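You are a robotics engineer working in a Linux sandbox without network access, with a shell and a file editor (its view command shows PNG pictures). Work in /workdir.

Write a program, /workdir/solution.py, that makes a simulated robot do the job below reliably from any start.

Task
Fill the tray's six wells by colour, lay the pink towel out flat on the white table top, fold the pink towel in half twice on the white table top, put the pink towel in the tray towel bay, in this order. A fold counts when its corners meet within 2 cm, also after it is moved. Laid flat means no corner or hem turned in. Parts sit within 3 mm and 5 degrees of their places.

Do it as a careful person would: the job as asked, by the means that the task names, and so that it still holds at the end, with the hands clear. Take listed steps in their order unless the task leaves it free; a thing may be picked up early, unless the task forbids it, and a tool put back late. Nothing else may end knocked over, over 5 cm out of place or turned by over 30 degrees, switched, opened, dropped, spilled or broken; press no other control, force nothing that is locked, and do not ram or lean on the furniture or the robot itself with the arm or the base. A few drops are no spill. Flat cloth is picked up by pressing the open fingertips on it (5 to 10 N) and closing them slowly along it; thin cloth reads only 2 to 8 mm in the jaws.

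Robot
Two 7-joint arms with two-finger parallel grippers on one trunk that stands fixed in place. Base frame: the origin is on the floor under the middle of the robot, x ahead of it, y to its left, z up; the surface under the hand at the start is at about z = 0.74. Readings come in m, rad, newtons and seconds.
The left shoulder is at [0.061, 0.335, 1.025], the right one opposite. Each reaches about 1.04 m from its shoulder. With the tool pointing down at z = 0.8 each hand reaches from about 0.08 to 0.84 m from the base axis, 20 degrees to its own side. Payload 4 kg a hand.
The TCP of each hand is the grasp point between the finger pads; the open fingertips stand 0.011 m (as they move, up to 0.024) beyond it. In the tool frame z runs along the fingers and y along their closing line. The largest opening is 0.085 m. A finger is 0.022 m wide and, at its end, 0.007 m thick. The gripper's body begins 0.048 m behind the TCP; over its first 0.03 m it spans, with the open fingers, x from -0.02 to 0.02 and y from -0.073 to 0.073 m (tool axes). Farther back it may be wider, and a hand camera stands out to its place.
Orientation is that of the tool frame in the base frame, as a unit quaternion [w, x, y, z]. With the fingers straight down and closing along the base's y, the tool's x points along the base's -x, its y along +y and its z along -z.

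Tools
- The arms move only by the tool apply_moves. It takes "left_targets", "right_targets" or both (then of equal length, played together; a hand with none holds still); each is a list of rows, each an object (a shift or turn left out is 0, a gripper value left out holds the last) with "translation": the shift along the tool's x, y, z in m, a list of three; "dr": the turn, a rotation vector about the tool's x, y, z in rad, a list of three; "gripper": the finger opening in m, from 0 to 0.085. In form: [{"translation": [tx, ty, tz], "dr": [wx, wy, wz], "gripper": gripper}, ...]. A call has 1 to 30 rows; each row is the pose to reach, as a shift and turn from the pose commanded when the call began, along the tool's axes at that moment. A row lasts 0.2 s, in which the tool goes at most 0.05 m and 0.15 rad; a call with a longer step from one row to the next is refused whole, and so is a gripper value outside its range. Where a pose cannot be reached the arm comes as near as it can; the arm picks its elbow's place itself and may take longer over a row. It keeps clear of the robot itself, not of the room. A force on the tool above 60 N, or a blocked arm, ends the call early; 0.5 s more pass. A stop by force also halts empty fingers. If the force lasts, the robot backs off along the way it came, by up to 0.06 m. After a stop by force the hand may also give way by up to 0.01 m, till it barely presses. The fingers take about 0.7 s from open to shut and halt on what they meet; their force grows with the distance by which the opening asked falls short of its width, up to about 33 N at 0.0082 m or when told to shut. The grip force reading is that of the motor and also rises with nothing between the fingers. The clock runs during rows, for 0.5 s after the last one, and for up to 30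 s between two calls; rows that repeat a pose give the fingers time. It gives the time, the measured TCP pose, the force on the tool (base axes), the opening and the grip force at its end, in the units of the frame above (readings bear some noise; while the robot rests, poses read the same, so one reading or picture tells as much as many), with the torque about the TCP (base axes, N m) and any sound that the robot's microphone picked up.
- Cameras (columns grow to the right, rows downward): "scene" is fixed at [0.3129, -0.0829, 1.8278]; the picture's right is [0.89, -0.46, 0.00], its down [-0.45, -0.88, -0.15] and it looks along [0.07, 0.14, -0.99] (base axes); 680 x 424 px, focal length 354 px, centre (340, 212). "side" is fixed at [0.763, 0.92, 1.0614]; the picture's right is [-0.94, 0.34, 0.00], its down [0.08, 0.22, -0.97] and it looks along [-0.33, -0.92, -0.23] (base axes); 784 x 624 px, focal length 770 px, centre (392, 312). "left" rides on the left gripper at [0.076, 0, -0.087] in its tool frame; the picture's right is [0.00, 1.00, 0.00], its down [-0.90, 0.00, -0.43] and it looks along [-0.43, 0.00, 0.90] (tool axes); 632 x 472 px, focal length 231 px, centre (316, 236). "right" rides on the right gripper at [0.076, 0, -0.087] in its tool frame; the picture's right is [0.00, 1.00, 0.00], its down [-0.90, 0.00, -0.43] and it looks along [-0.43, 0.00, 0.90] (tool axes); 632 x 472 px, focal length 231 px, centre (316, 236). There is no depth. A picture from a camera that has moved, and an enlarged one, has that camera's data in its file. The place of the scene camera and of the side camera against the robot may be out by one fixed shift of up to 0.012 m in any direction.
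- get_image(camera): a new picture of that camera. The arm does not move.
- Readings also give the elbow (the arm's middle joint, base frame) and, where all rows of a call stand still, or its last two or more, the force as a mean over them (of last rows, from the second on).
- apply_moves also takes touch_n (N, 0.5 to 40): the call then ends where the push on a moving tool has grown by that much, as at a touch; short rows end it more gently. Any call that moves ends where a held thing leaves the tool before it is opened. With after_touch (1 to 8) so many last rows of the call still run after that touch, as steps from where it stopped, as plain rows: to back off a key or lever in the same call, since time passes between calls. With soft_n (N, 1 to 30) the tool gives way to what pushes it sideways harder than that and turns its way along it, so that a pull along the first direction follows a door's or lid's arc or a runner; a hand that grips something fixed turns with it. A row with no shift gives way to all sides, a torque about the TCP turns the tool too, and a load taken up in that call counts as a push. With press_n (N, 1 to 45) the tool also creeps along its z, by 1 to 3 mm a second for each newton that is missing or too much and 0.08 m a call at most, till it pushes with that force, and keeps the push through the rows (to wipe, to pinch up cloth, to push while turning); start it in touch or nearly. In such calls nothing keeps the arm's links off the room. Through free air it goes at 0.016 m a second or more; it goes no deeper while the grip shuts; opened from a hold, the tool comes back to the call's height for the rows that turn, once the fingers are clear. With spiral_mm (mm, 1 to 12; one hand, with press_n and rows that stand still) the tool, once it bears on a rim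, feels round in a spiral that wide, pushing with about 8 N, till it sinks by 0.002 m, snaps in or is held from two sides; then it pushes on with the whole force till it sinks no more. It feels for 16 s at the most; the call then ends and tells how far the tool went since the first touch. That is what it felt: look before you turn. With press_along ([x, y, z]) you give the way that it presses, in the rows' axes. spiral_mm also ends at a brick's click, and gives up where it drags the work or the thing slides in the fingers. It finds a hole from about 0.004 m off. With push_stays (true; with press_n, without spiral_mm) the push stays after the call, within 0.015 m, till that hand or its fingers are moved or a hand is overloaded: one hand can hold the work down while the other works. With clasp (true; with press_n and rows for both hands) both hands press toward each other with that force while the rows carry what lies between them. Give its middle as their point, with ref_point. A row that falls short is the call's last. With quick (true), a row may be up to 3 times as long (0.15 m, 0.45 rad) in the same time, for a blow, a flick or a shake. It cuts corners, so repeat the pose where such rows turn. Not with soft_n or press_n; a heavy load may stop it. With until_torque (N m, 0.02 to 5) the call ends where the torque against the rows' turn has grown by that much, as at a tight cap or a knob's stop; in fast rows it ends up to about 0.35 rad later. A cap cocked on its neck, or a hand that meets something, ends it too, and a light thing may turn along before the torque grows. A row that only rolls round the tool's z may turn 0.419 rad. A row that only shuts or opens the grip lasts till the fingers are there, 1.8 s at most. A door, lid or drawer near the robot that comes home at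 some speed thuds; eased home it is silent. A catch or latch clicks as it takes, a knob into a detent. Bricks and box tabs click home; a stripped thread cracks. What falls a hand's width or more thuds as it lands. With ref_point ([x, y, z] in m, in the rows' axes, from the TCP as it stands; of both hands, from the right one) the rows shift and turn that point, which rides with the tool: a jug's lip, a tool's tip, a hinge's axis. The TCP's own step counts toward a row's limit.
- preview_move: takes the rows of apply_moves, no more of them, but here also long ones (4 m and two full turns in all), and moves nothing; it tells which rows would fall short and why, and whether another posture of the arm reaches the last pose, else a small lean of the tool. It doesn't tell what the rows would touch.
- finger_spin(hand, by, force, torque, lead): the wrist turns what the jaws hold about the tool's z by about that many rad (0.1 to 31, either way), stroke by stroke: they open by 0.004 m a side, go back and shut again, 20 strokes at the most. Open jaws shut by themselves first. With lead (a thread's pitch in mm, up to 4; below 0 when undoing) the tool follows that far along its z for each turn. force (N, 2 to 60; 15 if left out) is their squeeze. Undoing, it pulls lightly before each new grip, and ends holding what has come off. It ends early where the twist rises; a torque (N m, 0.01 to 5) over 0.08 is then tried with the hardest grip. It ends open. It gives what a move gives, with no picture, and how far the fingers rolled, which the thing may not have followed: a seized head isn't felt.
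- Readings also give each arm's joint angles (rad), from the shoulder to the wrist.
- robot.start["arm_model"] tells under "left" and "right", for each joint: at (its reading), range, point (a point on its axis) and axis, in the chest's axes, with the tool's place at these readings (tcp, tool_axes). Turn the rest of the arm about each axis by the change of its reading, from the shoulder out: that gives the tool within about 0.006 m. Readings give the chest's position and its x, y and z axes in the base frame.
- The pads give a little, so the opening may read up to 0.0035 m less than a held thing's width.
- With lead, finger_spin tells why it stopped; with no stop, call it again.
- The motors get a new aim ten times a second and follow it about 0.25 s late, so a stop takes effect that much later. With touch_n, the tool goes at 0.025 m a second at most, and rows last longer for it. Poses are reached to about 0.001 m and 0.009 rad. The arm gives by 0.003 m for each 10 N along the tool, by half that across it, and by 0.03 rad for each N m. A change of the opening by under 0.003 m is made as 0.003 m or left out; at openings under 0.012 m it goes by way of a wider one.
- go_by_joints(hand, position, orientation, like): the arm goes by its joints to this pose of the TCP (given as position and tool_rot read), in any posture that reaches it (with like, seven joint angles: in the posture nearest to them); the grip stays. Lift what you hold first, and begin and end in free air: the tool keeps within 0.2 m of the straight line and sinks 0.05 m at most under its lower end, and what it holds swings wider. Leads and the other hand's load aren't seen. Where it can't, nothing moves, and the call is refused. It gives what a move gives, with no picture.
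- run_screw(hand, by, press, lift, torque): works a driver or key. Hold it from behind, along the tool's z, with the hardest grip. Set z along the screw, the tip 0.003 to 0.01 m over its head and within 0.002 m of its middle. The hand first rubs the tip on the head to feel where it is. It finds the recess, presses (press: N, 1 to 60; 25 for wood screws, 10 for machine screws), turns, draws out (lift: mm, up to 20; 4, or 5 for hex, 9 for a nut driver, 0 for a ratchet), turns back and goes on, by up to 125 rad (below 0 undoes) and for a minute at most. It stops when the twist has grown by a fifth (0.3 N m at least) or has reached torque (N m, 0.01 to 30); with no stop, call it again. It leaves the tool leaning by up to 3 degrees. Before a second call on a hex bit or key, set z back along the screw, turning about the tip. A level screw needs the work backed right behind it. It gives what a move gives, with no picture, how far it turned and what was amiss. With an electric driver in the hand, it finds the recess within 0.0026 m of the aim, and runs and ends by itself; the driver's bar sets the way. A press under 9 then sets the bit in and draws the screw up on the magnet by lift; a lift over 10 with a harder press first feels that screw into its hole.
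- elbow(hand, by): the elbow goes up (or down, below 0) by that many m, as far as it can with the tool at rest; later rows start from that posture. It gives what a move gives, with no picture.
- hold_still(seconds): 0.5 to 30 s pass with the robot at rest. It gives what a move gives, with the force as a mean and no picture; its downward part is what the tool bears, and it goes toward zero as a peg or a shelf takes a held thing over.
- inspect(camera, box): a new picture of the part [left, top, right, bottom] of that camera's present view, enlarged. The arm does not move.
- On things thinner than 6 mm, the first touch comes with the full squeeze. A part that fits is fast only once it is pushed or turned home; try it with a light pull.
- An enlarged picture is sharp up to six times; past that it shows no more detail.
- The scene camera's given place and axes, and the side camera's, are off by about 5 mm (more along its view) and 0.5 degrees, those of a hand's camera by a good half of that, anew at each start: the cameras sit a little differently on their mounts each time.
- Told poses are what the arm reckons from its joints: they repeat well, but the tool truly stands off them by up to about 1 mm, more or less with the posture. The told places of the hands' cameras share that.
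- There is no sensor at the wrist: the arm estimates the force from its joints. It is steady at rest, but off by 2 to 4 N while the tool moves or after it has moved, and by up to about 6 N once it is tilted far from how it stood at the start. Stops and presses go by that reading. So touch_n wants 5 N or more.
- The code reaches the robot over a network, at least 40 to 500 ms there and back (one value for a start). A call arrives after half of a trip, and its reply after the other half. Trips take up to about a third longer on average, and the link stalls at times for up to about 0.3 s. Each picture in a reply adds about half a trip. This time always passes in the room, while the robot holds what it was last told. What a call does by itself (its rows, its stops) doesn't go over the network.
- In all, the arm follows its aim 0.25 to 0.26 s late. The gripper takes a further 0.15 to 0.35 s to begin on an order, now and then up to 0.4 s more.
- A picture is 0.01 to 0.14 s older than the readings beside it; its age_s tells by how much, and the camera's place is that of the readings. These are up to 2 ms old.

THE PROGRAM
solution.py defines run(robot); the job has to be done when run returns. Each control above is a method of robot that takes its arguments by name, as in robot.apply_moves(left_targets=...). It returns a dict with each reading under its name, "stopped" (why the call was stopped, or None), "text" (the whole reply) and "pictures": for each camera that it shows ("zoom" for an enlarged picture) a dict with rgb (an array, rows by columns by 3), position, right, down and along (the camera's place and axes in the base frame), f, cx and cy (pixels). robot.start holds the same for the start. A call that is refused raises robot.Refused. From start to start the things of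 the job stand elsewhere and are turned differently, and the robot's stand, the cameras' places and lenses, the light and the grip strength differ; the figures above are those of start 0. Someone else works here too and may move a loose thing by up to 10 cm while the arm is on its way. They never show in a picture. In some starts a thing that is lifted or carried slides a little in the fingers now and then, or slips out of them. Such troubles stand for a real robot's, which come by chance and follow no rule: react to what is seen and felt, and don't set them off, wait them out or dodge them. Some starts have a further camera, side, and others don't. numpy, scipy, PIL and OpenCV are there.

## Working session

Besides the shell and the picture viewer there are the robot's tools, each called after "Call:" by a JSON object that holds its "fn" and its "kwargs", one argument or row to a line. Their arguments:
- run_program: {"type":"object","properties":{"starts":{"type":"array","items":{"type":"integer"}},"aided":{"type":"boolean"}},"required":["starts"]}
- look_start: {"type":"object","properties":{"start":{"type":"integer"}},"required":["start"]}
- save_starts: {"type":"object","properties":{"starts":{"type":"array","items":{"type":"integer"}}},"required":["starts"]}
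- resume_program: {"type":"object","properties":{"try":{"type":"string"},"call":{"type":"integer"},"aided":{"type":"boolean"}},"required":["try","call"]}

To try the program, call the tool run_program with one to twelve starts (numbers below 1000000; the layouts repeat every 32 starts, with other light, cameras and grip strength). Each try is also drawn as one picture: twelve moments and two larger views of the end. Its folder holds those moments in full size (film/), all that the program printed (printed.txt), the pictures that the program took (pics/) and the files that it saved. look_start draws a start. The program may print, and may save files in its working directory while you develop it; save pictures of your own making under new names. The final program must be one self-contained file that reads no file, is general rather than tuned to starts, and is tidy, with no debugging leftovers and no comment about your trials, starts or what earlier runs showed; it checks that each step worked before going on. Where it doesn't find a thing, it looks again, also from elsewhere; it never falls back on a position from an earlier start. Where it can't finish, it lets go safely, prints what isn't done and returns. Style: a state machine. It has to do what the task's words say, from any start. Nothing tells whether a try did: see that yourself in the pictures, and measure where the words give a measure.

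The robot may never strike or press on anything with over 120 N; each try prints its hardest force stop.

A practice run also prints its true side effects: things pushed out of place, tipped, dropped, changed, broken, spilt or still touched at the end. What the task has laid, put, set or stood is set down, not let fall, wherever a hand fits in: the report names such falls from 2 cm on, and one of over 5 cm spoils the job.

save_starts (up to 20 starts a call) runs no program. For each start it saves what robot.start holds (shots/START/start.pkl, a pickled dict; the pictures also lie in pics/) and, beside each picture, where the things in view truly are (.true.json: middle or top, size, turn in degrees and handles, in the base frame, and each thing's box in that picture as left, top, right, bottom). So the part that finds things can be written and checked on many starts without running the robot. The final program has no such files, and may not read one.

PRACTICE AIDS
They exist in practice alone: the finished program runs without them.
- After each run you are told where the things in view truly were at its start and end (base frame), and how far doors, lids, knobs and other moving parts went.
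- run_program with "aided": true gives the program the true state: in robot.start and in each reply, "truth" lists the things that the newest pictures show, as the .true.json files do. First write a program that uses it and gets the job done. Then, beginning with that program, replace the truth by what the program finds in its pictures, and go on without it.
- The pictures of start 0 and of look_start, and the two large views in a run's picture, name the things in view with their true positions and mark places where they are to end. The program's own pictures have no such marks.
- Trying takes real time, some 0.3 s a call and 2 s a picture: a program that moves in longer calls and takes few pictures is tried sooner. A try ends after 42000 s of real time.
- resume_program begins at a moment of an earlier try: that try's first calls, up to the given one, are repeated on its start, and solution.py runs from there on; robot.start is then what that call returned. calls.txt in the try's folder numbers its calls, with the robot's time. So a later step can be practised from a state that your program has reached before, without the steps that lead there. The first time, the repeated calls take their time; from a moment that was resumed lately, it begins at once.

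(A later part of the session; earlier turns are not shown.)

```bash
cd /workdir/dev; cat src/70_fold.py
```

```text
# ------------------------------------------------------------------ folding and stowing the towel

CREASE_X = 0.45         # where the first fold's crease is set down
# In the second fold the inner layer goes round a smaller bend than the outer one and ends up
# further out. The first fold is laid askew, so that each end of the towel takes half of that.
FAN = 0.017
SKEW = 0.0085
PAIR_LIMIT = 0.0145     # for the two corners of an end, as they will lie after the second fold
CORNER_LIMIT = 0.018    # for any two corners of the packet
LAYINGS = 4             # of the upper layer, in one first fold

TOP_INSET, TOP_SIDE_INSET = 0.004, 0.016                            # the pinch on the upper layer
PEEL = ((0.10, 0.115), (0.15, 0.12), (0.18, 0.10))
LAY = ((0.15, 0.122), (0.11, 0.118), (0.075, 0.098), (0.047, 0.064), (0.031, 0.024))
END_INSET, END_OPENING, END_LANDING = 0.039, 0.046, 0.066           # the pinch on two layers
STACK_INSET, STACK_OPENING, STACK_FORCE = 0.040, 0.060, 9.0         # the pinch on four layers
END_FORCE = 7.5
STROKE = ((0.13, 0.10), (0.13, 0.034), (0.10, 0.028), (0.053, 0.027), (0.028, 0.030), (0.012, 0.09))
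STROKE_LANES = ((0.038, 0.11), (0.13, 0.075, 0.02))
STOW = ((0.075, 0.192), (0.075, 0.13), (0.048, 0.096), (0.0, 0.066), (-0.03, 0.044), (-0.016, 0.026), (0.008, 0.018))
SIDE_INSET = 0.050
END_APEX = (0.100, 0.098)                                           # along the strip and above the table
ONE_LAYER, TWO_LAYERS, FOUR_LAYERS = 0.0049, 0.0075, 0.015          # bounds of the jaws' readings


def arc(start, end, apex, shares):
    """Places on half an ellipse from one place up and over to another."""
    shares = np.asarray(shares)[:, None]
    return start + (end - start) * (1 - np.cos(shares * math.pi)) / 2 + UP * apex * np.sin(shares * math.pi)


class Folder:
    """The states that fold the towel and put it in the bay. The first fold makes a strip that
    runs along to_left and is open towards to_far."""

    def __init__(self, cloth):
        self.cloth, self.arms, self.eyes = cloth, cloth.arms, cloth.eyes
        self.table_z = cloth.table_z
        self.to_left = self.to_far = None
        self.under = self.over = None   # the corners of the strip's layers, by side
        self.inset = None               # of the pinch on the upper layer, by side
        self.layings = 0
        self.strokes = []
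        self.stack = None               # the packet's corners: the lower two, the top one, and others that show

    def take_bearings(self, corners):
        self.to_left = unit(corners[1] - corners[0] + corners[2] - corners[3])
        self.to_far = -left_of(self.to_left)

    def first_fold(self, place):
        """Both hands lift the towel by its middle line and draw it down onto the table, crease first."""
        cloth, arms = self.cloth, self.arms
        corners = cloth.latest.oblong()[0]
        self.take_bearings(corners)
        ident(corners)
        spots = {"left": corners[1:3].mean(0) - 0.04 * self.to_left, "right": corners[::3].mean(0) + 0.04 * self.to_left}
        yaws = {h: nearest_turn(closing_yaw(self.to_far), arms.middle_yaw(h, spots[h]), math.pi) for h in HANDS}
        cloth.pinch({h: arms.leant_into_reach(h, tips_at(spots[h], self.table_z + LAYER, yaws[h], opening=PINCH_OPENING))
                     for h in HANDS})
        half = norm(spots["left"] - spots["right"]) / 2

        def over(back, up, lean=0.5):
            return {h: tips_at((CREASE_X + back, place[1] + side * half), self.table_z + up,
                               yaws[h] - angle_of(self.to_far), lean * FORWARD) for h, side in SIDES.items()}
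        lift = [{h: tips_at(spots[h], self.table_z + up, yaws[h]) for h in HANDS} for up in (0.10, 0.18)]
        arms.go(cloth.within_reach(together([*lift, *turning(lift[-1], over(0.17, 0.18), 4)])), rest=4)
        cloth.check_hold(HANDS)
        arms.go(cloth.within_reach(together(
            [over(*at) for at in ((0.16, 0.14), (0.09, 0.10), (0.06, 0.085), (0.02, 0.05), (0.0, 0.028))])), speed=0.12)
        arms.go({h: arms.aim[h].but(grip=0.026, by=UP * 0.004) for h in HANDS})
        arms.go(cloth.within_reach(together([self.withdrawn(HANDS, 0.03), over(-0.03, 0.14, 0.3)])))
        cloth.towel_at = np.array([CREASE_X + 0.07, place[1]])
        return "check first fold"

    def withdrawn(self, hands, distance):
        return {h: self.arms.aim[h].but(by=-distance * self.arms.aim[h].rot[:, 2]) for h in hands}

    def check_first(self):
        """Sees that the towel is a strip."""
        cloth = self.cloth
        relief = cloth.relief()
        corners, bulge, dent = relief.oblong()
        sides = norm(np.roll(corners, -1, 0) - corners)
        note('strip?', sides * 1000, bulge * 1000, dent * 1000, [relief.share_above(k * LAYER) for k in (1.5, 3, 4, 5)])
        if np.abs(sides - TOWEL_SIDE / np.array([1, 2, 1, 2])).max() > 0.04 or max(bulge, dent) > 0.025:
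            raise Setback("the first fold has gone wrong")
        self.take_bearings(corners)
        self.under, self.over = None, {"left": corners[1], "right": corners[0]}
        self.inset, self.layings = dict.fromkeys(HANDS, TOP_INSET), 0
        if not self.eyes.mount["right"].any():
            self.set_right_camera(corners[1])
        return "compare corners"

    def set_right_camera(self, corner):
        """Both cameras look at the left corner from the same place; the right one is set to agree with the left."""
        cloth, seen = self.cloth, {}
        for hand, other in (HANDS, HANDS[::-1]):
            cloth.fly({other: cloth.aside(other)})
            cloth.fly({hand: self.at_corner("left", corner, 0.045, 0.082, hand=hand).but(grip=PINCH_OPENING)})
            seen[hand] = self.corners_near("left", corner, 2, hand=hand)[0]
        error = at_height(seen["right"] - seen["left"], 0.0)
        note('right camera', error * 1000)
        if norm(error) < 0.01:
            self.eyes.mount["right"][:3] -= error @ self.eyes.whole["right"].told_axes

    def outward(self, end):
        """The ways that the two hems face at the open corner of an end."""
        return np.array([SIDES[end] * self.to_left, self.to_far])

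    def at_corner(self, end, corner, inset, up, opening=0.005, hand=None, side_inset=TOP_SIDE_INSET):
        """The pose with the fingertips inside an open corner and the camera outside it."""
        hand, outward = hand or end, self.outward(end)
        yaw = nearest_turn(angle_of(-outward[0]), self.arms.middle_yaw(hand, corner))
        return self.arms.leant_into_reach(hand, tips_at(
            corner - [side_inset, inset] @ outward, self.table_z + up, yaw, opening=opening))

    def watching(self, end, corner):
        return self.at_corner(end, corner, 0.045, 0.082)

    def corners_near(self, end, guess, layers, reach=0.03, hand=None):
        """The corners that show near a place, that of the uppermost layer first."""
        hand, z = hand or end, self.table_z + layers * LAYER
        view = self.eyes.close_up(self.eyes.look(hand), hand, at_height(guess + np.outer([-reach - 0.02, reach], [1, 1]), z))
        found = layer_corners(view, guess, self.outward(end), z, reach)
        found = hook(end, view, guess, self.outward(end), layers, reach, found)
        if not found:
            raise Setback("a corner of the towel is not where it should be")
        return found

    def pair_offsets(self):
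        """From the lower layer's corner to the upper one's at each end, as they will lie after the second fold."""
        left, right = (self.outward(h) @ (self.over[h] - self.under[h]) for h in HANDS)
        return left + [FAN, 0.0], right

    def mark_top_hem(self, right, left, layers):
        """Tells the spreader by which hem, from a corner to the left, it can undo the folds."""
        inset = [CORNER_INSET, HEM_INSET]
        self.cloth.top_hem = (Spot(right - inset @ self.outward("right"), -self.to_far, True, layers * LAYER),
                              Spot(left - inset @ self.outward("left"), -self.to_far, layers == 2, layers * LAYER))

    def compare_corners(self):
        self.cloth.fly({h: self.watching(h, self.over[h]).but(grip=PINCH_OPENING) for h in HANDS})
        self.over = {h: self.corners_near(h, self.over[h], 2)[0] for h in HANDS}
        if self.under:
            note('pairs', np.array(self.pair_offsets()) * 1000)
            if norm(self.pair_offsets()).max() < PAIR_LIMIT and norm(self.over["left"] - self.under["left"]) < CORNER_LIMIT:
                return "second fold"
        if self.layings >= LAYINGS:
            self.mark_top_hem(self.over["right"], self.over["left"], 2)
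            raise Setback("the first fold's corners do not meet")
        return "match corners"

    def match_corners(self):
        """Both hands lift the upper layer's corners, see the lower ones, and lay them on these."""
        cloth, arms = self.cloth, self.arms
        self.layings += 1
        self.under = None
        cloth.nip({h: self.at_corner(h, self.over[h], self.inset[h], 2 * LAYER, PINCH_OPENING) for h in HANDS})
        tell('pinched1')
        amiss = {h: (arms.width(h) < EMPTY_JAWS) - (arms.width(h) > ONE_LAYER) for h in HANDS}
        if any(amiss.values()):
            self.inset = {h: self.inset[h] + 0.004 * amiss[h] for h in HANDS}
            cloth.let_go(HANDS, 0.05)
            return "compare corners"
        arms.go({h: [self.at_corner(h, self.over[h], self.inset[h] + 0.005, 0.04), self.watching(h, self.over[h])]
                 for h in HANDS}, speed=0.15, rest=1)
        cloth.check_hold(HANDS)
        under = {h: self.corners_near(h, self.over[h] + 0.005 * self.to_far, 1)[0] for h in HANDS}
        span = norm(self.over["left"] - self.over["right"])
        self.to_left = unit(under["left"] - under["right"])
        self.to_far = -left_of(self.to_left)
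        middle = (under["left"] + under["right"]) / 2 - SKEW * self.to_left
        along = unit(TOWEL_SIDE * self.to_left + 2 * SKEW * self.to_far)
        goals = {h: middle + side * span / 2 * along for h, side in SIDES.items()}
        arms.go({h: [self.at_corner(h, goals[h], *at) for at in PEEL] for h in HANDS}, speed=0.15)
        arms.go({h: [self.at_corner(h, goals[h], *at) for at in LAY] for h in HANDS}, speed=0.1)
        cloth.check_hold(HANDS)
        note('laying', goals)
        tell('held1')
        arms.go({h: arms.aim[h].but(grip=0.05) for h in HANDS})
        arms.go(cloth.within_reach(together([self.withdrawn(HANDS, 0.05)])))
        self.under, self.over = under, goals
        return "compare corners"

    def along_strip(self, xyz, lean=0.0):
        """The pose of the right hand with its fingertips at a place and its jaws closing along the strip."""
        yaw = nearest_turn(closing_yaw(self.to_left), self.arms.middle_yaw("right", self.over["left"]), math.pi)
        return self.arms.leant_into_reach("right", tips_at(xyz, xyz[2], yaw, lean * self.to_left))

    def second_fold(self):
        """The right hand turns the left end over onto the right end."""
        cloth, arms, tips = self.cloth, self.arms, self.along_strip
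        left, right = ((self.under[h] + self.over[h]) / 2 for h in HANDS)
        to_left = self.to_left = unit(left - right)
        to_far = self.to_far = -left_of(to_left)
        low = at_height(left - END_INSET * to_left - SIDE_INSET * to_far, self.table_z + 2 * LAYER)
        top = at_height(low[:2] - END_APEX[0] * to_left, self.table_z + END_APEX[1])
        cloth.fly({"left": cloth.aside("left"), "right": tips(top).but(grip=END_OPENING)})
        patch = cloth.cover_round("right", right, PATCH)[0]
        cloth.nip({"right": arms.leant_into_reach("right", tips_at(low, low[2], tips(low).yaw, opening=END_OPENING))},
                  END_OPENING, END_FORCE)
        tell('pinched2')
        if arms.width("right") < TWO_LAYERS:
            cloth.let_go(["right"], END_OPENING)
            self.under, self.over = None, {h: xy + 0.01 * to_left for h, xy in self.over.items()}
            return "compare corners"
        rise = arc(low, at_height(2 * top - low, low[2]), top[2] - low[2], np.arange(1, 7) / 12)
        arms.go({"right": [tips(xyz) for xyz in rise]}, speed=0.2, rest=1)
        cloth.check_hold(["right"])
        moved = 0.02 * to_left + cloth.displacement("right", patch, right + 0.02 * to_left, 0.03)
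        self.stack = np.array([self.under["right"], self.over["right"]]) + moved
        tell('top2')
        end = at_height(right + moved - SIDE_INSET * to_far + END_LANDING * to_left, self.table_z + 0.035)
        fall = arc(at_height(2 * top - end, end[2]), end, top[2] - end[2], np.arange(7, 13) / 12)
        arms.go({"right": [tips(xyz, 0.96 * min(1.0, k / 5)) for k, xyz in enumerate(fall, 1)]}, speed=0.2)
        cloth.check_hold(["right"])
        tell('held2')
        arms.go({"right": arms.aim["right"].but(by=UP * 0.004, grip=0.030)})
        arms.go({"right": [self.withdrawn(["right"], 0.05)["right"], tips(at_height(end[:2] - 0.05 * to_left, self.table_z + 0.12))]})
        tell('open2')
        cloth.towel_at = right + moved + 0.075 * (to_left - to_far)
        self.strokes = list(STROKE_LANES)
        return "stroke"

    def stroke(self):
        """The closed fingertips push the end, which the pinch has left turned back, over into its place."""
        for lane in self.strokes.pop(0):
            path = [self.along_strip(at_height(self.stack.mean(0) + along * self.to_left - lane * self.to_far, self.table_z + up))
                    for along, up in STROKE]
            self.cloth.fly({"right": path[0].but(grip=0.0)}, height=0.12)
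            self.arms.go({"right": path[1:]}, speed=0.09)
            tell('end2')
        return "check second fold"

    def is_packet(self, relief, floor=0.0):
        """Whether the towel is a square of half its side with nothing turned back on top."""
        outline, bulge, dent = relief.oblong()
        sides = norm(np.roll(outline, -1, 0) - outline)
        note('packet?', sides * 1000, bulge * 1000, dent * 1000, np.array([relief.share_above(floor + k * LAYER) for k in (3, 5, 6, 7)]))
        return np.abs(sides - 0.161).max() < 0.02 and max(bulge, dent) < 0.018 and relief.share_above(floor + 7 * LAYER) < 0.025

    def packet_corners(self, guess, floor=0.0):
        """The corners that show at the packet's open end: the top layer's, and those that stand out under it."""
        hand = min(HANDS, key=lambda h: norm(guess - self.arms.shoulder[h][:2]) - 0.3 * (h == "right"))
        other = HANDS[hand == "left"]
        self.cloth.fly({other: self.cloth.aside(other)})
        self.cloth.fly({hand: self.at_corner("right", guess, 0.045, 0.082 + floor, hand=hand).but(grip=PINCH_OPENING)})
        return np.array(self.corners_near("right", guess, 3 + floor / LAYER, 0.035, hand))

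    def corners_meet(self):
        gap = norm(self.stack[:, None] - self.stack).max()
        note('packet corners', ((self.stack - self.stack[:2].mean(0)) @ self.outward("right").T * 1000).round().tolist(), 'EST', gap * 1000)
        return hook2(gap) < CORNER_LIMIT

    def check_second(self):
        """Sees that the towel is a square packet and that its four corners meet. The lower two are
        known from before they were covered."""
        if not self.is_packet(self.cloth.relief()):
            if self.strokes:
                return "stroke"
            raise Setback("the second fold has gone wrong")
        self.stack = np.vstack([self.stack[:2], self.packet_corners(self.stack[:2].mean(0))])
        if not self.corners_meet():
            self.mark_top_hem(self.stack[2], self.stack[2] + 0.14 * self.to_left, 4)
            raise Setback("the second fold's corners do not meet")
        return "stow"

    def stow(self, tray):
        """One hand takes all four layers next to the corners and draws the packet down into the bay."""
        cloth, arms = self.cloth, self.arms
        corner = self.stack[[0, 1, 2, -1]].mean(0)
        start = corner + STACK_INSET * self.to_left - SIDE_INSET * self.to_far
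        body = corner + TOWEL_SIDE / 4 * (self.to_left - self.to_far) - start
        turn = nearest_turn(angle_of(tray.rot[:2, 1]) - angle_of(self.to_left), 0)
        rot = turn_about(UP * turn)[:2, :2]
        along, across = rot @ self.to_left, rot @ self.to_far
        end = tray.place([0.0, BAY_SHIFT + 0.007])[:2] - rot @ body
        hand = min(HANDS, key=lambda h: max(norm(xy - arms.shoulder[h][:2]) for xy in (start, end + 0.05 * along)))
        other = HANDS[hand == "left"]
        yaw = nearest_turn(closing_yaw(self.to_left), arms.middle_yaw(hand, (start + end) / 2), math.pi)
        cloth.fly({other: cloth.aside(other)})
        cloth.nip({hand: arms.leant_into_reach(hand, tips_at(start, self.table_z + 4 * LAYER, yaw, opening=STACK_OPENING))},
                  STACK_OPENING, STACK_FORCE)
        tell('pinched3')
        if arms.width(hand) < FOUR_LAYERS:
            cloth.let_go([hand], STACK_OPENING)
            return "check second fold"
        lift = [tips_at(start + d * unit(body), self.table_z + z, yaw) for d, z in ((0.03, 0.083), (0.073, 0.198))]
        lay = [tips_at(end + d * along - 0.6 * max(d, 0) * across, self.table_z + TRAY_FLOOR + z, yaw + turn) for d, z in STOW]
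        arms.go(cloth.within_reach({hand: lift + [lift[-1].towards(lay[0], k / 4) for k in range(1, 5)]}), speed=0.18, rest=2)
        cloth.check_hold([hand])
        tell('carried')
        arms.go(cloth.within_reach({hand: lay[1:]}), speed=0.1)
        tell('held3')
        arms.go({hand: arms.aim[hand].but(grip=STACK_OPENING + 0.01)}, press_n=7)
        arms.go(cloth.within_reach({hand: [arms.aim[hand].but(by=UP * 0.08)]}))
        tell('stowed')
        self.stack = end + (self.stack - start) @ rot.T
        self.to_left, self.to_far = along, across
        cloth.towel_at = end + rot @ body
        return "check bay"

    def check_bay(self, tray):
        """Sees that the packet lies inside the bay, and that its corners still meet."""
        relief = self.cloth.relief()
        note('in bay', (np.abs(tray.local(relief.outline) - [0.0, BAY_SHIFT]).max(0)) * 1000, (tray.local(relief.middle) - [0.0, BAY_SHIFT]) * 1000)
        if not self.is_packet(relief, TRAY_FLOOR) or not tray.in_bay(relief.outline, 0.006).all():
            raise Setback("the towel does not lie neatly in the bay")
        seen = self.packet_corners(relief.oblong()[0][0] - 0.005 * (self.to_far - self.to_left), TRAY_FLOOR)
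        moved = seen[[0, -1]].mean(0) - self.stack[[2, -1]].mean(0)
        self.stack = np.vstack([self.stack[:2] + moved, seen])
        if not self.corners_meet():
            raise Setback("the towel's corners no longer meet")
        return "done"
```

```bash
cd /workdir/dev; cat src/00_head.py src/10_motion.py; cat e52.py
```

```text
"""Fill the tray's wells by colour, lay the towel flat, fold it twice and put it in the bay.

The job is a state machine (see Job.STATES). Every place that a hand goes to is
measured in pictures of the present start; only the shapes and colours of the
things and the robot's own build are known beforehand. Units: m, rad, N, s.
"""
import contextlib
import copy
import functools
import itertools
import math
from dataclasses import dataclass

import cv2
import numpy as np
from scipy.optimize import least_squares
from scipy.spatial.transform import Rotation

HANDS = ("left", "right")
SIDES = {"left": 1, "right": -1}
UP = np.array([0.0, 0.0, 1.0])
TABLE_Z = 0.74


class Setback(Exception):
    """A step did not work; the state machine decides how to go on."""


def unit(v):
    v = np.asarray(v, float)
    return v / np.maximum(np.linalg.norm(v, axis=-1, keepdims=True), 1e-12)


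def norm(v):
    return np.linalg.norm(v, axis=-1)


def at_height(xy, z):
    xy = np.asarray(xy, float)[..., :2]
    return np.concatenate([xy, np.broadcast_to(z, xy.shape[:-1])[..., None]], -1)


def heading(angle):
    return np.stack([np.cos(angle), np.sin(angle)], -1)


def angle_of(v):
    return math.atan2(v[1], v[0])


def left_of(v):
    """The level vector a quarter turn anticlockwise from v."""
    return np.stack([-v[..., 1], v[..., 0]], -1)


def nearest_turn(angle, to, period=2 * math.pi):
    """The angle, changed by whole periods to lie nearest to another."""
    return to + (angle - to + period / 2) % period - period / 2


def turn_about(rotvec):
    return Rotation.from_rotvec(rotvec).as_matrix()


def raising(direction):
    """The least turn that makes a direction point up."""
    return turn_about(unit(np.cross(direction, UP)) * math.acos(np.clip(direction[2], -1, 1)))


# ------------------------------------------------------------------ the arms

TOOL_DOWN = np.diag([-1.0, 1.0, -1.0])
FULL_OPEN = 0.085
ROW_TIME = 0.2
MAX_ROWS = 30
WRIST_TO_TCP = 0.309
WRIST_RANGE = (0.262, 0.718)      # distance of the wrist from the shoulder
YAW_RANGE = math.radians(135)     # to either side of the last joint's middle


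def tip_length(opening):
    """How far the fingertips stand beyond the TCP; they swing on links."""
    return math.sqrt(0.057 ** 2 - (opening / 2 - 0.006) ** 2) - 0.0327


def hand_boxes(opening):
    """The hand as boxes in the tool frame: an array of (low corner, high corner)."""
    gap, tip = opening / 2, tip_length(opening)
    finger = [((-0.011, gap, tip - 0.010), (0.011, gap + 0.008, tip)),
              ((-0.011, gap, tip - 0.036), (0.011, gap + 0.015, tip - 0.010)),
              ((-0.020, gap, -0.05), (0.020, min(gap + 0.042, 0.074), tip - 0.036))]
    mirrored = [((a[0], -b[1], a[2]), (b[0], -a[1], b[2])) for a, b in finger]
    rest = [((-0.022, -0.074, -0.085), (0.022, 0.074, -0.048)),
            ((-0.047, -0.047, -0.300), (0.047, 0.047, -0.075)),
            ((-0.072, -0.018, -0.115), (-0.030, 0.018, -0.072)),
            ((0.040, -0.020, -0.125), (0.105, 0.020, -0.072))]
    return np.array(finger + mirrored + rest)


class Pose:
    """A place of the TCP. The tool points down, turned by yaw about the vertical
    (not wrapped), then leant so that the fingers point along the level vector lean."""

    def __init__(self, xyz, yaw, lean=(0.0, 0.0), grip=None):
        self.xyz = np.array(xyz, float)
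        self.yaw = float(yaw)
        self.lean = np.array(lean, float)
        self.grip = grip

    @classmethod
    def of(cls, xyz, rot, near_yaw):
        z = rot[:, 2]
        lean = unit(z[:2]) * math.atan2(norm(z[:2]), -z[2])
        level = turn_about([lean[1], -lean[0], 0.0]).T @ rot @ TOOL_DOWN
        return cls(xyz, nearest_turn(angle_of(level[:, 0]), near_yaw), lean)

    def rot(self):
        return turn_about([self.lean[1], -self.lean[0], 0.0]) @ turn_about(UP * self.yaw) @ TOOL_DOWN

    def but(self, xyz=None, z=None, by=0.0, yaw=None, lean=None, grip=None):
        xyz = self.xyz if xyz is None else xyz
        return Pose((xyz if z is None else at_height(xyz, z)) + np.asarray(by),
                    self.yaw if yaw is None else yaw, self.lean if lean is None else lean, grip)

    def towards(self, other, share):
        return Pose(self.xyz + share * (other.xyz - self.xyz), self.yaw + share * (other.yaw - self.yaw),
                    self.lean + share * (other.lean - self.lean), other.grip)

    def turn_to(self, other):
        """A bound on the angle through which the tool turns on its way to another pose."""
        leaning, most = norm(other.lean - self.lean), max(norm(self.lean), norm(other.lean))
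        return math.hypot(abs(other.yaw - self.yaw) + leaning * most / 2, leaning)

    def clearance(self, opening, points):
        """The distance of each point from the hand."""
        local = ((points - self.xyz) @ self.rot)[:, None]
        boxes = hand_boxes(opening)
        return norm(np.maximum(np.maximum(boxes[:, 0] - local, local - boxes[:, 1]), 0)).min(1)


class Arms:
    """Moves the hands along paths of poses and keeps their latest readings."""

    def __init__(self, robot):
        self.robot = robot
        self.reading = robot.start
        chest = np.array(robot.start["chest position"])
        self.shoulder = {h: chest + robot.start["arm_model"][h]["point"][1] for h in HANDS}
        self.opening = {h: FULL_OPEN for h in HANDS}
        self.aim = {}
        for h in HANDS:
            self.forget_aim(h)

    def pose(self, hand):
        """The measured pose."""
        w, x, y, z = self.reading[hand + "_tool_rot"]
        near = self.aim[hand].yaw if hand in self.aim else self.yaw_by_joints(hand)
        return Pose.of(self.reading[hand + "_position"], Rotation.from_quat([x, y, z, w]).as_matrix(), near)

    def yaw_by_joints(self, hand):
        roll = self.reading[hand + "_joint angles"][6] * -SIDES[hand]
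        return self.middle_yaw(hand, self.reading[hand + "_position"]) + roll

    def forget_aim(self, hand):
        self.aim.pop(hand, None)
        self.aim[hand] = self.pose(hand)

    def width(self, hand):
        return self.reading[hand + "_grip_width"]

    def middle_yaw(self, hand, xy):
        """The yaw at which the last joint is in the middle of its range."""
        return angle_of(np.asarray(xy)[:2] - self.shoulder[hand][:2]) - math.pi

    def reaches(self, hand, pose):
        wrist = pose.xyz - WRIST_TO_TCP * pose.rot[:, 2]
        return (WRIST_RANGE[0] <= norm(wrist - self.shoulder[hand]) <= WRIST_RANGE[1]
                and abs(pose.yaw - self.middle_yaw(hand, wrist)) <= YAW_RANGE)

    def leant_into_reach(self, hand, pose):
        """The pose, leant as little as it takes for the arm to get there."""
        outward = unit((pose.xyz - self.shoulder[hand])[:2])
        for lean in sorted(np.arange(-0.5, 1.1, 0.04), key=abs):
            leant = pose.but(lean=pose.lean + lean * outward, grip=pose.grip)
            if self.reaches(hand, leant):
                return leant
        return pose

    def move(self, paths, speed=0.24, rest=0, **options):
        """Goes through the poses given for each hand, all hands in step. Returns why
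        it was stopped, or None; a pose that is not reached counts as a stop."""
        tracks = self._tracks({h: p if isinstance(p, list) else [p] for h, p in paths.items()}, speed, rest)
        count = len(next(iter(tracks.values())))
        start = 0
        while start < count:
            end = start + 1
            while end < min(count, start + MAX_ROWS) and all(
                    self.aim[h].turn_to(t[end]) < 2.9 for h, t in tracks.items()):
                end += 1
            stopped = self._play({h: t[start:end] for h, t in tracks.items()}, options)
            if stopped:
                return stopped
            start = end
        return None

    def _tracks(self, paths, speed, rest):
        tracks = {h: [] for h in paths}
        last = {h: self.aim[h] for h in paths}
        for goals in zip(*paths.values()):
            goals = dict(zip(paths, goals))
            rows = max(max(norm(g.xyz - last[h].xyz) / (speed * ROW_TIME), last[h].turn_to(g) / 0.14)
                       for h, g in goals.items())
            rows = max(1, math.ceil(rows))
            for h, goal in goals.items():
                tracks[h] += [last[h].towards(goal, (i + 1) / rows) for i in range(rows)]
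            last = goals
        return {h: t + t[-1:] * rest for h, t in tracks.items()}

    def _play(self, tracks, options):
        targets = {}
        for h, track in tracks.items():
            aim = self.aim[h]
            rows = targets[h + "_targets"] = []
            for pose in track:
                rows.append({"translation": (aim.rot.T @ (pose.xyz - aim.xyz)).tolist(),
                             "dr": Rotation.from_matrix(aim.rot.T @ pose.rot).as_rotvec().tolist()})
                if pose.grip is not None:
                    rows[-1]["gripper"] = self.opening[h] = float(np.clip(pose.grip, 0, FULL_OPEN))
        try:
            self.reading = self.robot.apply_moves(**targets, **options)
        except self.robot.Refused as refusal:
            raise Setback(f"a move was refused: {refusal}") from None
        stopped = self.reading["stopped"]
        if not stopped and "out of reach" in self.reading["text"]:
            stopped = "out of reach"
        for h, track in tracks.items():
            measured = self.pose(h) if stopped else Pose.of(self.pose(h).xyz, self.pose(h).rot, track[-1].yaw)
            settled = not stopped and not options and norm(measured.xyz - track[-1].xyz) < 0.002
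            self.aim[h] = track[-1].towards(measured, 0.3 if settled else 1.0)
        return stopped

    def go(self, paths, **options):
        """A move that has to get to its end."""
        stopped = self.move(paths, **options)
        if stopped:
            raise Setback("a move was stopped: " + stopped)

    def grip(self, hand, opening):
        return self.move({hand: self.aim[hand].but(grip=opening)})

    def easy_joints(self, hand, pose):
        """Roughly the joint angles that reach a pose with the elbow up."""
        middle = self.middle_yaw(hand, pose.xyz)
        return [-SIDES[hand] * (middle + math.pi), 0.5, 0.0, 1.5, 0.0, 1.1, -SIDES[hand] * (pose.yaw - middle)]

    def wound_up(self, hand):
        """Whether the shoulder has drifted far from its easy posture."""
        joints = self.reading[hand + "_joint angles"]
        return abs(joints[0] - self.easy_joints(hand, self.aim[hand])[0]) > 1.3 or joints[1] < 0.1

    def swing(self, hand, pose):
        """Goes through free air by the joints and ends in the easy posture."""
        x, y, z, w = Rotation.from_matrix(pose.rot).as_quat().tolist()
        try:
            self.reading = self.robot.go_by_joints(hand=hand, position=pose.xyz.tolist(),
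                                                   orientation=[w, x, y, z], like=self.easy_joints(hand, pose))
        except self.robot.Refused as refusal:
            raise Setback(f"the {hand} arm finds no way: {refusal}") from None
        self.forget_aim(hand)

LIMIT = 1500
def hook2(gap): return 0.0 if gap < 0.028 else gap
def true_gap():
    c = np.array(ROBOT.truth['pink towel']['own_corners']); return norm(c[:, None] - c).max()
def look_both(f, guess, floor):
    hand = 'left' if floor else 'right'; other = HANDS[hand == 'left']
    f.cloth.fly({other: f.cloth.aside(other)})
    for tag, inset, side in (('old', 0.045, 0.016), ('new', 0.0, 0.070)):
        try:
            f.cloth.fly({hand: f.at_corner('right', guess, inset, 0.082 + floor, hand=hand, side_inset=side).but(grip=PINCH_OPENING)})
            note('VIEW', tag); f.corners_near('right', guess, 3 + floor / LAYER, 0.035, hand)
        except Setback as e: print(e)
def stow_exp():
    f, tray, cloth, arms = JOB.folder, JOB.wells.tray, JOB.cloth, JOB.arms
    floor = 0.0
    for cycle in range(9):
        ROBOT.get_image(camera='scene')
        corner = np.array(ROBOT.truth['pink towel']['own_corners'])[:, :2].mean(0)
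        if cycle < 2: look_both(f, corner, floor)
        INSET, W, F = [(0.052, 0.066, 10.0), (0.058, 0.078, 10.0), (0.055, 0.072, 14.0)][RNG.integers(3)]
        R = RNG.choice([0.0, 0.016, 0.032]); mode = RNG.choice(['taut', 'taut', 'half', 'old']); P = RNG.choice([4.0, 8.0])
        note('VARIANT', cycle, INSET, W, R, mode, P)
        tell('before')
        start = corner + INSET * f.to_left - SIDE_INSET * f.to_far
        body = corner + TOWEL_SIDE / 4 * (f.to_left - f.to_far) - start
        turn = nearest_turn(angle_of(tray.rot[:2, 1]) - angle_of(f.to_left), 0)
        rot = turn_about(UP * turn)[:2, :2]
        along, across = rot @ f.to_left, rot @ f.to_far
        end = tray.place([0.0, BAY_SHIFT + 0.004])[:2] - rot @ body
        hand = min(HANDS, key=lambda h: max(norm(xy - arms.shoulder[h][:2]) for xy in (start, end + 0.05 * along)))
        other = HANDS[hand == "left"]
        yaw = nearest_turn(closing_yaw(f.to_left), arms.middle_yaw(hand, (start + end) / 2), math.pi)
        cloth.fly({other: cloth.aside(other)})
        cloth.nip({hand: arms.leant_into_reach(hand, tips_at(start, f.table_z + floor + 4 * LAYER, yaw, opening=W))}, W, F)
        tell('pinched3')
        w = arms.width(hand)
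        if w < 0.0165:
            a = arms.aim[hand]
            arms.go({hand: [a.but(by=at_height(-f.to_left * (W - w) / 2 * np.clip((k - 1.5) / 8, 0, 1), 0.0), grip=w + (W - w) * min(1, k / 8)) for k in range(1, 11)]}, press_n=7)
            arms.go(cloth.within_reach({hand: [arms.aim[hand].but(by=UP * 0.06)]})); tell('undone')
            continue
        lift = [tips_at(start + d * unit(body), f.table_z + z, yaw) for d, z in ((0.03, 0.083), (0.073, 0.198))]
        path = ((0.092, 0.192), (0.092, 0.13), (0.072, 0.096), (0.038, 0.066), (0.012, 0.044), (0.012 + 0.4 * R, 0.028), (0.012 + R, 0.018))
        lay = [tips_at(end + d * along - 0.6 * max(d - 0.02 - R * (z < 0.04), 0) * across, f.table_z + TRAY_FLOOR + z, yaw + turn) for d, z in path]
        arms.go(cloth.within_reach({hand: lift + [lift[-1].towards(lay[0], k / 4) for k in range(1, 5)]}), speed=0.18, rest=2)
        cloth.check_hold([hand])
        arms.go(cloth.within_reach({hand: lay[1:-1]}), speed=0.1, rest=2)
        idle = np.clip(arms.reading[hand + '_force'][2], -1, 3)
        arms.go(cloth.within_reach({hand: lay[-1:]}), speed=0.1)
        tell('held3')
        if mode == 'old':
            arms.go({hand: arms.aim[hand].but(grip=W + 0.01)}, press_n=7)
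        else:
            arms.go({hand: arms.aim[hand].but()}, rest=4, press_n=P + idle)
            T = (W - w) / 2 + R * (1 if mode == 'taut' else 0.5); a = arms.aim[hand]
            note('pressed', a.xyz[2] - tip_length(w) - 0.745, arms.reading[hand + '_force'][2], idle, T)
            arms.go({hand: [a.but(by=at_height(-along * T * np.clip((k - 1.5) / 8, 0, 1), 0.0), grip=w + (W - w) * min(1, k / 8)) for k in range(1, 11)]}, press_n=P + idle)
        arms.go(cloth.within_reach({hand: [arms.aim[hand].but(by=UP * 0.08)]}))
        tell('stowed')
        f.to_left, f.to_far = along, across
        cloth.towel_at = end + rot @ body
        relief = cloth.relief(); floor = TRAY_FLOOR
        note('in bay', (np.abs(tray.local(relief.outline) - [0.0, BAY_SHIFT]).max(0)) * 1000, (tray.local(relief.middle) - [0.0, BAY_SHIFT]) * 1000)
        f.is_packet(relief, floor)
        f.take_bearings(relief.oblong()[0])
        if true_gap() > 0.036 or arms.reading['time'] > LIMIT: break
    return 'look at towel'
def run(robot, state='prepare', path=None):
    global JOB, ROBOT, RNG
    ROBOT = Spy(robot)
    rng = RNG = np.random.default_rng(int(robot.start['left_position'][0] * 1e5))
    JOB = Job(ROBOT); w, arms = JOB.wells, JOB.arms
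    if path: revive(path)
    look = JOB.states['look at towel']
    JOB.states['look at towel'] = (lambda: look[0]() if JOB.arms.reading['time'] < LIMIT - 200 else 'done',) + look[1:]
    JOB.states['stow'] = (stow_exp, 'put down', 9)
    search = JOB.states['search']
    JOB.states['search'] = (lambda: search[0]() if JOB.arms.reading['time'] < 500 else 'find room',) + search[1:]
    carry = JOB.states['carry']; once = {}
    victims = {rng.choice(['black', 'red', 'blue', 'purple', 'red'])}
    def drop():
        c = w.target
        if c in once or c not in victims: return carry[0]()
        once[c] = 1
        part, well = w.carried(arms.pose('left')), w.tray.well(c)
        beyond = well[:2] + (1.7 * part.kind.radius + 0.003) * heading(w.set_at.yaw)
        goal = w.upright_at(at_height(beyond, 0.74 + w.headroom(part.foot, well)))
        up = arms.aim['left'].but(z=goal.xyz[2])
        arms.go({'left': arms.leant_into_reach('left', up)})
        k0 = rng.integers(1, 6)
        path = [arms.leant_into_reach('left', up.towards(goal, k / 6)).but(grip=part.kind.grip_width + 0.015 if k > k0 else None) for k in range(1, 7)]
        arms.move({'left': path}, rest=5)
        arms.grip('left', part.kind.grip_width - 0.004)
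        note('DROPPED', c, k0, 'call', ROBOT.n)
        raise Setback('dropped')
    JOB.states['carry'] = (drop,) + carry[1:]
    JOB.run(state)
    print('calls', ROBOT.n)
```

```bash
cd /workdir/dev; cat src/60_spread.py
```

```text
# ------------------------------------------------------------------ handling cloth

PINCH_OPENING = 0.040
PINCH_FORCE = 6.5
HOVER = 0.06
EMPTY_JAWS = 0.0015
PATCH = 0.03                                # half the side of a piece of outline that is followed
BEST_WORK_PLACE = np.array([0.49, 0.0])     # where both hands reach all of the towel
FORWARD = np.array([1.0, 0.0])


def tips_at(xy, z, yaw, lean=(0.0, 0.0), opening=0.005):
    """The pose with the fingertips at a place."""
    pose = Pose(at_height(xy, z), yaw, lean)
    return pose.but(by=-pose.rot[:, 2] * tip_length(opening))


def closing_yaw(direction):
    """A yaw at which the jaws close along a level direction."""
    return angle_of(direction) - math.pi / 2


def hand_points(pose):
    """Points on the hand's boxes, for keeping the other hand off them."""
    shares = np.array(list(itertools.product((0, 1), (0, 1), (0, 0.33, 0.67, 1))))
    boxes = hand_boxes(PINCH_OPENING)
    return pose.xyz + (boxes[:, :1] + shares * (boxes[:, 1:] - boxes[:, :1])).reshape(-1, 3) @ pose.rot.T


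def together(steps):
    return {h: [step[h] for step in steps] for h in steps[0]}


def turning(start, end, count=6):
    """Steps from one pair of poses to another in which the hands come no nearer or farther on the way."""
    first, last = ((poses["left"].xyz - poses["right"].xyz)[:2] for poses in (start, end))
    steps = []
    for share in np.linspace(0, 1, count + 1)[1:]:
        step = {h: start[h].towards(end[h], share) for h in HANDS}
        middle = (step["left"].xyz + step["right"].xyz) / 2
        angle = angle_of(first) + share * nearest_turn(angle_of(last) - angle_of(first), 0)
        half = at_height(heading(angle) * ((1 - share) * norm(first) + share * norm(last)) / 2, 0.0)
        steps.append({h: step[h].but(xyz=middle + side * half) for h, side in zip(HANDS, (1, -1))})
    return steps


class ClothHands:
    """Pinching, holding and letting go of cloth, and looking at it."""

    def __init__(self, arms, eyes):
        self.arms, self.eyes = arms, eyes
        self.table_z = eyes.table_z
        self.towel_at = None
        self.latest = None          # the latest relief
        self.top_hem = None         # two spots on the uppermost hem of a fold that has to be undone

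    def within_reach(self, paths):
        return {h: [self.arms.leant_into_reach(h, pose) for pose in path] for h, path in paths.items()}

    def fly(self, goals, height=0.20):
        """Takes empty hands up, across and down to their goals."""
        for h in filter(self.arms.wound_up, goals):
            note('unwind', h, self.arms.reading[h + '_joint angles'])
            self.arms.move(self.within_reach({h: [self.arms.aim[h].but(z=self.table_z + 0.28)]}))
            self.arms.swing(h, self.aside(h))
        paths = {}
        for h, goal in goals.items():
            far = norm((goal.xyz - self.arms.aim[h].xyz)[:2]) > 0.08 or self.arms.aim[h].turn_to(goal) > 0.5
            ends = [p.but(z=max(p.xyz[2], self.table_z + (height if far else HOVER))) for p in (self.arms.aim[h], goal)]
            paths[h] = [ends[0].towards(ends[1], k / 5) for k in range(6)] + [goal]
        self.arms.go(self.within_reach(paths))

    def aside(self, hand):
        """The pose of a hand that is out of the way."""
        xy = (0.36, 0.56 if hand == "left" else -0.66)
        yaw = np.clip(self.arms.aim[hand].yaw, *(self.arms.middle_yaw(hand, xy) + np.array([-1.9, 1.9])))
        return Pose(at_height(xy, self.table_z + 0.32), yaw)

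    # -- looking

    def towel_bounds(self, view):
        """The corners of a box round the towel, if a view shows it."""
        places = grid((0.12, -0.85), (1.1, 0.7), 0.005)
        patch = largest_patch(plan_map([view], "pink", places, self.table_z + 2 * LAYER) > 0.5)
        return (places[patch].min(0), places[patch].max(0)) if patch.sum() > 200 else None

    def find_towel(self):
        """Looks where the towel was last seen, then over the whole table. Returns a box round it."""
        known = [] if self.towel_at is None else [self.towel_at]
        for xy in known + [np.array(xy) for xy in ((0.62, 0.2), (0.5, -0.15), (0.45, 0.4))]:
            for _ in range(3):
                self.fly({"left": self.eyes.facing(xy, 0.44)[0], "right": self.aside("right")})
                bounds = self.towel_bounds(self.eyes.look("left"))
                if bounds is None:
                    break
                self.towel_at = np.mean(bounds, 0)
                if norm(self.towel_at - xy) < 0.08:
                    return bounds
                xy = self.towel_at
        raise Setback("the towel is not in sight")

    def relief(self):
        """Measures the towel in three enlarged pictures from different places."""
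        low, high = self.find_towel()
        low, high = low - 0.025, high + 0.025
        box = at_height(list(itertools.product(*zip(low, high))), self.table_z + LAYER)
        distance = np.clip(1.15 * (high - low).max(), 0.28, 0.44)
        views = []
        for pose in self.eyes.facing(self.towel_at, distance, 0.15 * heading(np.radians([0, 120, 240]))):
            self.arms.go({"left": pose})
            views.append(self.eyes.close_up(self.eyes.look("left"), "left", box, margin=0))
        self.latest = Relief(views, low, high, self.table_z)
        keep(self.latest, low, high)
        return self.latest

    # -- choosing poses

    def leanings(self, hand, spot, yaw, z):
        """The reachable poses with the open fingertips round a spot, each with what its lean costs."""
        options = []
        for roll, pitch in itertools.product((0, 0.17, -0.17, 0.35, -0.35, 0.5, -0.5), (0, 0.12, -0.12, 0.24)):
            pose = tips_at(spot.xy, z, yaw, roll * left_of(spot.inward) + pitch * spot.inward, PINCH_OPENING)
            if self.arms.reaches(hand, pose) and self.arms.reaches(hand, pose.but(by=UP * HOVER)):
                options.append((abs(roll) + 3 * abs(pitch), pose))
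        return options

    def apart(self, left, right):
        """Whether the hands, and the arms as seen from above, are clear of each other."""
        arms = [np.linspace(self.arms.shoulder[h], p.xyz - WRIST_TO_TCP * p.rot[:, 2], 12)[:, :2]
                for h, p in zip(HANDS, (left, right))]
        return (norm(arms[0][:, None] - arms[1]).min() > 0.17
                and left.clearance(PINCH_OPENING, hand_points(right)).min() > 0.02
                and right.clearance(PINCH_OPENING, hand_points(left)).min() > 0.02)

    def side_by_side(self, spots, yaws, z):
        """The cost and the poses of the least leaning way to have both hands at their spots."""
        options = itertools.product(*(self.leanings(h, spots[h], yaws[h], z) for h in HANDS))
        for (a, left), (b, right) in sorted(options, key=lambda o: o[0][0] ** 2 + o[1][0] ** 2)[:120]:
            if self.apart(left, right):
                return a + b, {"left": left, "right": right}
        return math.inf, None

    # -- pinching

    def cover_round(self, hand, xy, half):
        """Maps of where a hand's camera sees cloth round a place, and of where it sees at all."""
        places = at_height(grid(xy - half, xy + half, CELL), self.table_z + LAYER)
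        view = self.eyes.close_up(self.eyes.look(hand), hand, places[::10, ::10])
        pixels = view.project(places)
        return view.sample(view.mask("pink"), pixels), view.sees(pixels).astype(np.float32)

    def displacement(self, hand, patch, xy, reach):
        """How far from its place a hand's camera sees the piece of outline that a map of the cloth shows."""
        shown, seen = self.cover_round(hand, xy, PATCH + reach)
        misses = (cv2.matchTemplate(seen - shown, patch, cv2.TM_CCORR) + cv2.matchTemplate(shown, 1 - patch, cv2.TM_CCORR)
                  + 0.1 * cv2.matchTemplate(1 - seen, np.ones_like(patch), cv2.TM_CCORR)) / patch.size
        offset = np.array(np.unravel_index(misses.argmin(), misses.shape)) * CELL - reach
        note('displacement', hand, offset * 1000, misses.min(), seen.mean())
        if misses.min() > 0.1 or np.abs(offset).max() > reach - 2 * CELL:
            raise Setback("the towel is not where it was")
        return offset

    def nip(self, poses, opening=PINCH_OPENING, force=PINCH_FORCE):
        """Presses the open fingertips on the cloth and closes them along it. Returns the hands that are empty."""
        arms = self.arms
        self.fly({h: pose.but(by=UP * HOVER, grip=opening) for h, pose in poses.items()})
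        arms.go({h: pose.but(by=UP * 0.008) for h, pose in poses.items()}, speed=0.15, rest=2)
        idle = {h: np.clip(arms.reading[h + "_force"][2], -1, 3) for h in poses}
        press = force + float(np.mean(list(idle.values())))
        for _ in range(4):
            arms.go({h: arms.aim[h].but() for h in poses}, rest=4, press_n=press)
            if all(arms.reading[h + "_force"][2] - idle[h] > force / 2 for h in poses):
                break
        arms.go({h: arms.aim[h].but(grip=0.0) for h in poses}, press_n=press)
        note('pinched', {h: arms.width(h) for h in poses}, idle)
        return [h for h in poses if arms.width(h) < EMPTY_JAWS]

    def pinch(self, poses, opening=PINCH_OPENING, force=PINCH_FORCE):
        empty = self.nip(poses, opening, force)
        if empty:
            self.nip({h: poses[h] for h in empty}, opening, 9.5)
        self.check_hold(poses)

    def check_hold(self, hands):
        for hand in hands:
            if self.arms.width(hand) < EMPTY_JAWS:
                raise Setback(f"the {hand} hand has no hold on the towel")

    def let_go(self, hands, opening=PINCH_OPENING):
        self.arms.go({h: self.arms.aim[h].but(grip=opening) for h in hands})
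        self.arms.go(self.within_reach({h: [self.arms.aim[h].but(by=UP * HOVER)] for h in hands}))


# ------------------------------------------------------------------ laying the towel flat

class Spreader:
    """The states that open the towel out. It is lifted by the best hem in sight and drawn
    down onto the table, which bares more of its hems, until it is held by two corners."""

    def __init__(self, cloth):
        self.cloth, self.arms = cloth, cloth.arms
        self.table_z = cloth.table_z
        self.place = None           # the middle of the free room on the table
        self.tray = None
        self.relief = None
        self.plan = None
        self.missed = []            # places where a pinch has failed since the towel last moved
        self.chance = np.random.default_rng(0)

    def find_room(self, tray):
        self.tray = tray
        self.place = np.array([BEST_WORK_PLACE[0], min(-0.03, tray.top[1] - 0.152 - 0.045 - TOWEL_SIDE / 2)])
        return "look at towel"

    def look(self):
        relief = self.relief = self.cloth.relief()
        in_place = norm(relief.middle - self.place) < 0.07
        note('relief', relief.middle, 'area', relief.area, 'corners', len(relief.corners))
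        if in_place and relief.lies_flat():
            return "first fold"
        if self.tray.in_bay(relief.middle):
            return "take out"
        pairs = [pair for pair in relief.hem_pairs() if all(map(self.usable, pair))][:40:3]
        if self.cloth.top_hem:
            pairs, self.cloth.top_hem = [self.cloth.top_hem], None
        if norm(relief.middle - self.place) < 0.2:
            for pair in pairs:
                self.plan = self.plan_for_two(*pair)
                if self.plan:
                    return "spread by two"
        return "spread by one"

    def usable(self, spot):
        return all(norm(spot.xy - xy) > 0.03 for xy in self.missed) and not self.tray.covers(spot.xy, 0.04)

    def take(self, poses):
        try:
            self.cloth.pinch(poses)
        except Setback:
            self.missed += [pose.xyz[:2] + 0.02 * pose.rot[:2, 2] for h, pose in poses.items()
                            if not EMPTY_JAWS < self.arms.width(h) < 0.03]
            raise
        self.missed = []

    def plan_for_two(self, a, b):
        """The poses that pinch a hem at two spots and those that set it down, or None."""
        plans = []
        for spots, trail in (({"left": a, "right": b}, FORWARD), ({"left": b, "right": a}, -FORWARD)):
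            across = spots["left"].xy - spots["right"].xy
            if unit(across)[1] < -0.5:
                continue
            middle = self.place - (TOWEL_SIDE / 2 - 0.02) * trail
            spare = max(0.0, TOWEL_SIDE - 2 * CORNER_INSET - norm(across)) / 2
            middle = middle + [0, spare * (spots["left"].at_corner - spots["right"].at_corner)]
            ends = {h: Spot(middle + [0, side * norm(across) / 2], trail) for h, side in zip(HANDS, (1, -1))}
            for flips in itertools.product((0, math.pi), repeat=2):
                yaws = {h: nearest_turn(closing_yaw(spots[h].inward) + flip, self.arms.middle_yaw(h, spots[h].xy))
                        for h, flip in zip(HANDS, flips)}
                end_yaws = {h: yaws[h] + nearest_turn(angle_of(trail) - angle_of(spots[h].inward), 0) for h in HANDS}
                cost, take = self.cloth.side_by_side(spots, yaws, self.table_z + a.height)
                if take:
                    end_cost, put = self.cloth.side_by_side(ends, end_yaws, self.table_z + 2 * LAYER)
                    twist = sum((end_yaws[h] - self.arms.middle_yaw(h, ends[h].xy)) ** 2 for h in HANDS)
                    if put:
                        plans.append((cost + 0.5 * end_cost + 0.03 * twist, take, put, trail, a.at_corner and b.at_corner))
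        return min(plans, key=lambda plan: plan[0])[1:] if plans else None

    def by_two(self):
        cloth, arms = self.cloth, self.arms
        take, put, trail, whole_hem = self.plan
        note('two', {h: (p.xyz, round(p.yaw, 2), p.lean) for h, p in take.items()}, trail, whole_hem)
        self.take(take)
        hang = TOWEL_SIDE + (0.02 if whole_hem else 0.08)
        put = {h: pose.but(by=-pose.rot[:, 2] * (tip_length(0.005) - tip_length(PINCH_OPENING))) for h, pose in put.items()}

        def over(back, up):
            return {h: pose.but(by=at_height(back * trail, up)) for h, pose in put.items()}
        raised = {h: arms.aim[h].but(by=UP * 0.10) for h in HANDS}
        arms.go(cloth.within_reach(together([raised, *turning(raised, over(0.30, hang))])), rest=2)
        cloth.check_hold(HANDS)
        peek('hang')
        arms.go(cloth.within_reach(together(
            [over(0.29, 0.30), *(over(s - 0.02, s) for s in (0.25, 0.19, 0.13, 0.07)), over(-0.006, 0.025), put])), speed=0.2)
        cloth.let_go(HANDS)
        cloth.towel_at = self.place
        return "look at towel"

    def lone_spots(self):
        """Spots for one hand: flat corners, then flat hems, then the outline's far ends."""
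        relief = self.relief
        spots = [(0.1 + 0.1 * spot.at_corner, spot) for spot, _ in relief.hem_spots()]
        spots += [(0.0, Spot(xy + 0.016 * inward, inward)) for xy, inward in zip(relief.outline[::8], relief.inward[::8])]
        return [spot for _, spot in sorted(
            spots, key=lambda s: -s[0] - norm(s[1].xy - relief.middle) - 0.03 * self.chance.random())]

    def by_one(self):
        cloth, arms = self.cloth, self.arms
        for spot in filter(self.usable, self.lone_spots()):
            jaws = spot.xy + np.outer(np.linspace(0, 0.024, 9), spot.inward)
            z = self.table_z + max(LAYER, np.median(self.relief.value(self.relief.height, jaws)))
            options = [(cost + 0.1 * abs(yaw - arms.middle_yaw(h, spot.xy)), h, pose) for h in HANDS
                       for yaw in [nearest_turn(closing_yaw(spot.inward), arms.middle_yaw(h, spot.xy), math.pi)]
                       for cost, pose in cloth.leanings(h, spot, yaw, z)]
            if options:
                break
        else:
            self.missed = []
            raise Setback("the towel is out of reach")
        _, hand, take = min(options, key=lambda option: option[0])
        note('one', hand, take.xyz, take.lean, spot.at_corner)
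        other = HANDS[hand == "left"]
        cloth.fly({other: cloth.aside(other)})
        self.take({hand: take})
        ends = [(self.place - 0.17 * trail, trail) for trail in heading(np.radians([-35, 35, 145, 215]))]
        xy, trail = min(ends, key=lambda end: abs(take.yaw + nearest_turn(angle_of(end[1]) - angle_of(spot.inward), 0)
                                                  - arms.middle_yaw(hand, end[0]))
                        + 3 * norm(end[0] - arms.shoulder[hand][:2]))
        yaw = take.yaw + nearest_turn(angle_of(trail) - angle_of(spot.inward), 0)
        put = tips_at(xy, self.table_z + 2 * LAYER, yaw)

        def over(back, up):
            return put.but(by=at_height(back * trail, up))
        start = arms.aim[hand]
        lifted = [start.but(by=at_height(0.25 * up * unit(self.place - spot.xy) * [0, 1], up)) for up in (0.1, 0.2, 0.3, 0.42)]
        arms.go(cloth.within_reach({hand: lifted + [lifted[-1].towards(over(0.36, 0.44), k / 4) for k in range(1, 5)]}), rest=2)
        cloth.check_hold([hand])
        peek('hang')
        arms.go(cloth.within_reach({hand: [over(0.35, 0.39), *(over(s - 0.02, s) for s in (0.31, 0.25, 0.19, 0.13, 0.07)),
                                           over(-0.006, 0.025), put]}), speed=0.2)
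        cloth.let_go([hand])
        cloth.towel_at = self.place
        return "look at towel"

    def take_out(self):
        """Takes a towel that has to be folded anew out of the bay."""
        cloth, arms, relief = self.cloth, self.arms, self.relief
        places = relief.low + CELL * np.argwhere(relief.covered)
        places = places[self.tray.in_bay(places, -0.05)]
        if not len(places):
            return "spread by one"
        xy = places[norm(places - relief.oblong()[0][0]).argmin()]
        yaw = nearest_turn(closing_yaw(self.tray.rot[:2, 1]), arms.middle_yaw("left", xy), math.pi)
        cloth.fly({"right": cloth.aside("right")})
        z = self.table_z + max(TRAY_FLOOR + LAYER, relief.value(relief.height, xy))
        cloth.pinch({"left": arms.leant_into_reach("left", tips_at(xy, z, yaw, opening=PINCH_OPENING))})
        away = at_height(unit(self.place - xy), 0.0)
        arms.go(cloth.within_reach({"left": [arms.aim["left"].but(by=UP * up + 0.3 * up * away) for up in (0.1, 0.2, 0.32)]}))
        return "put down"

    def put_down(self):
        """After a setback: lowers whatever is still held onto the table and lets go."""
        arms, cloth = self.arms, self.cloth
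        held = [h for h in HANDS if arms.opening[h] == 0]
        if held:
            middle = np.mean([arms.aim[h].xyz for h in held], 0)
            if middle[2] > self.table_z + 0.08 and any(arms.width(h) >= EMPTY_JAWS for h in held):
                shift = self.place - middle[:2]
                arms.move(cloth.within_reach({h: [arms.aim[h].but(by=at_height(shift, 0.0)), arms.aim[h].but(
                    z=self.table_z + 0.05, by=at_height(shift - 0.1 * FORWARD, 0.0))] for h in held}), speed=0.2)
                cloth.towel_at = self.place
            cloth.let_go(held)
        return "look at towel"
```

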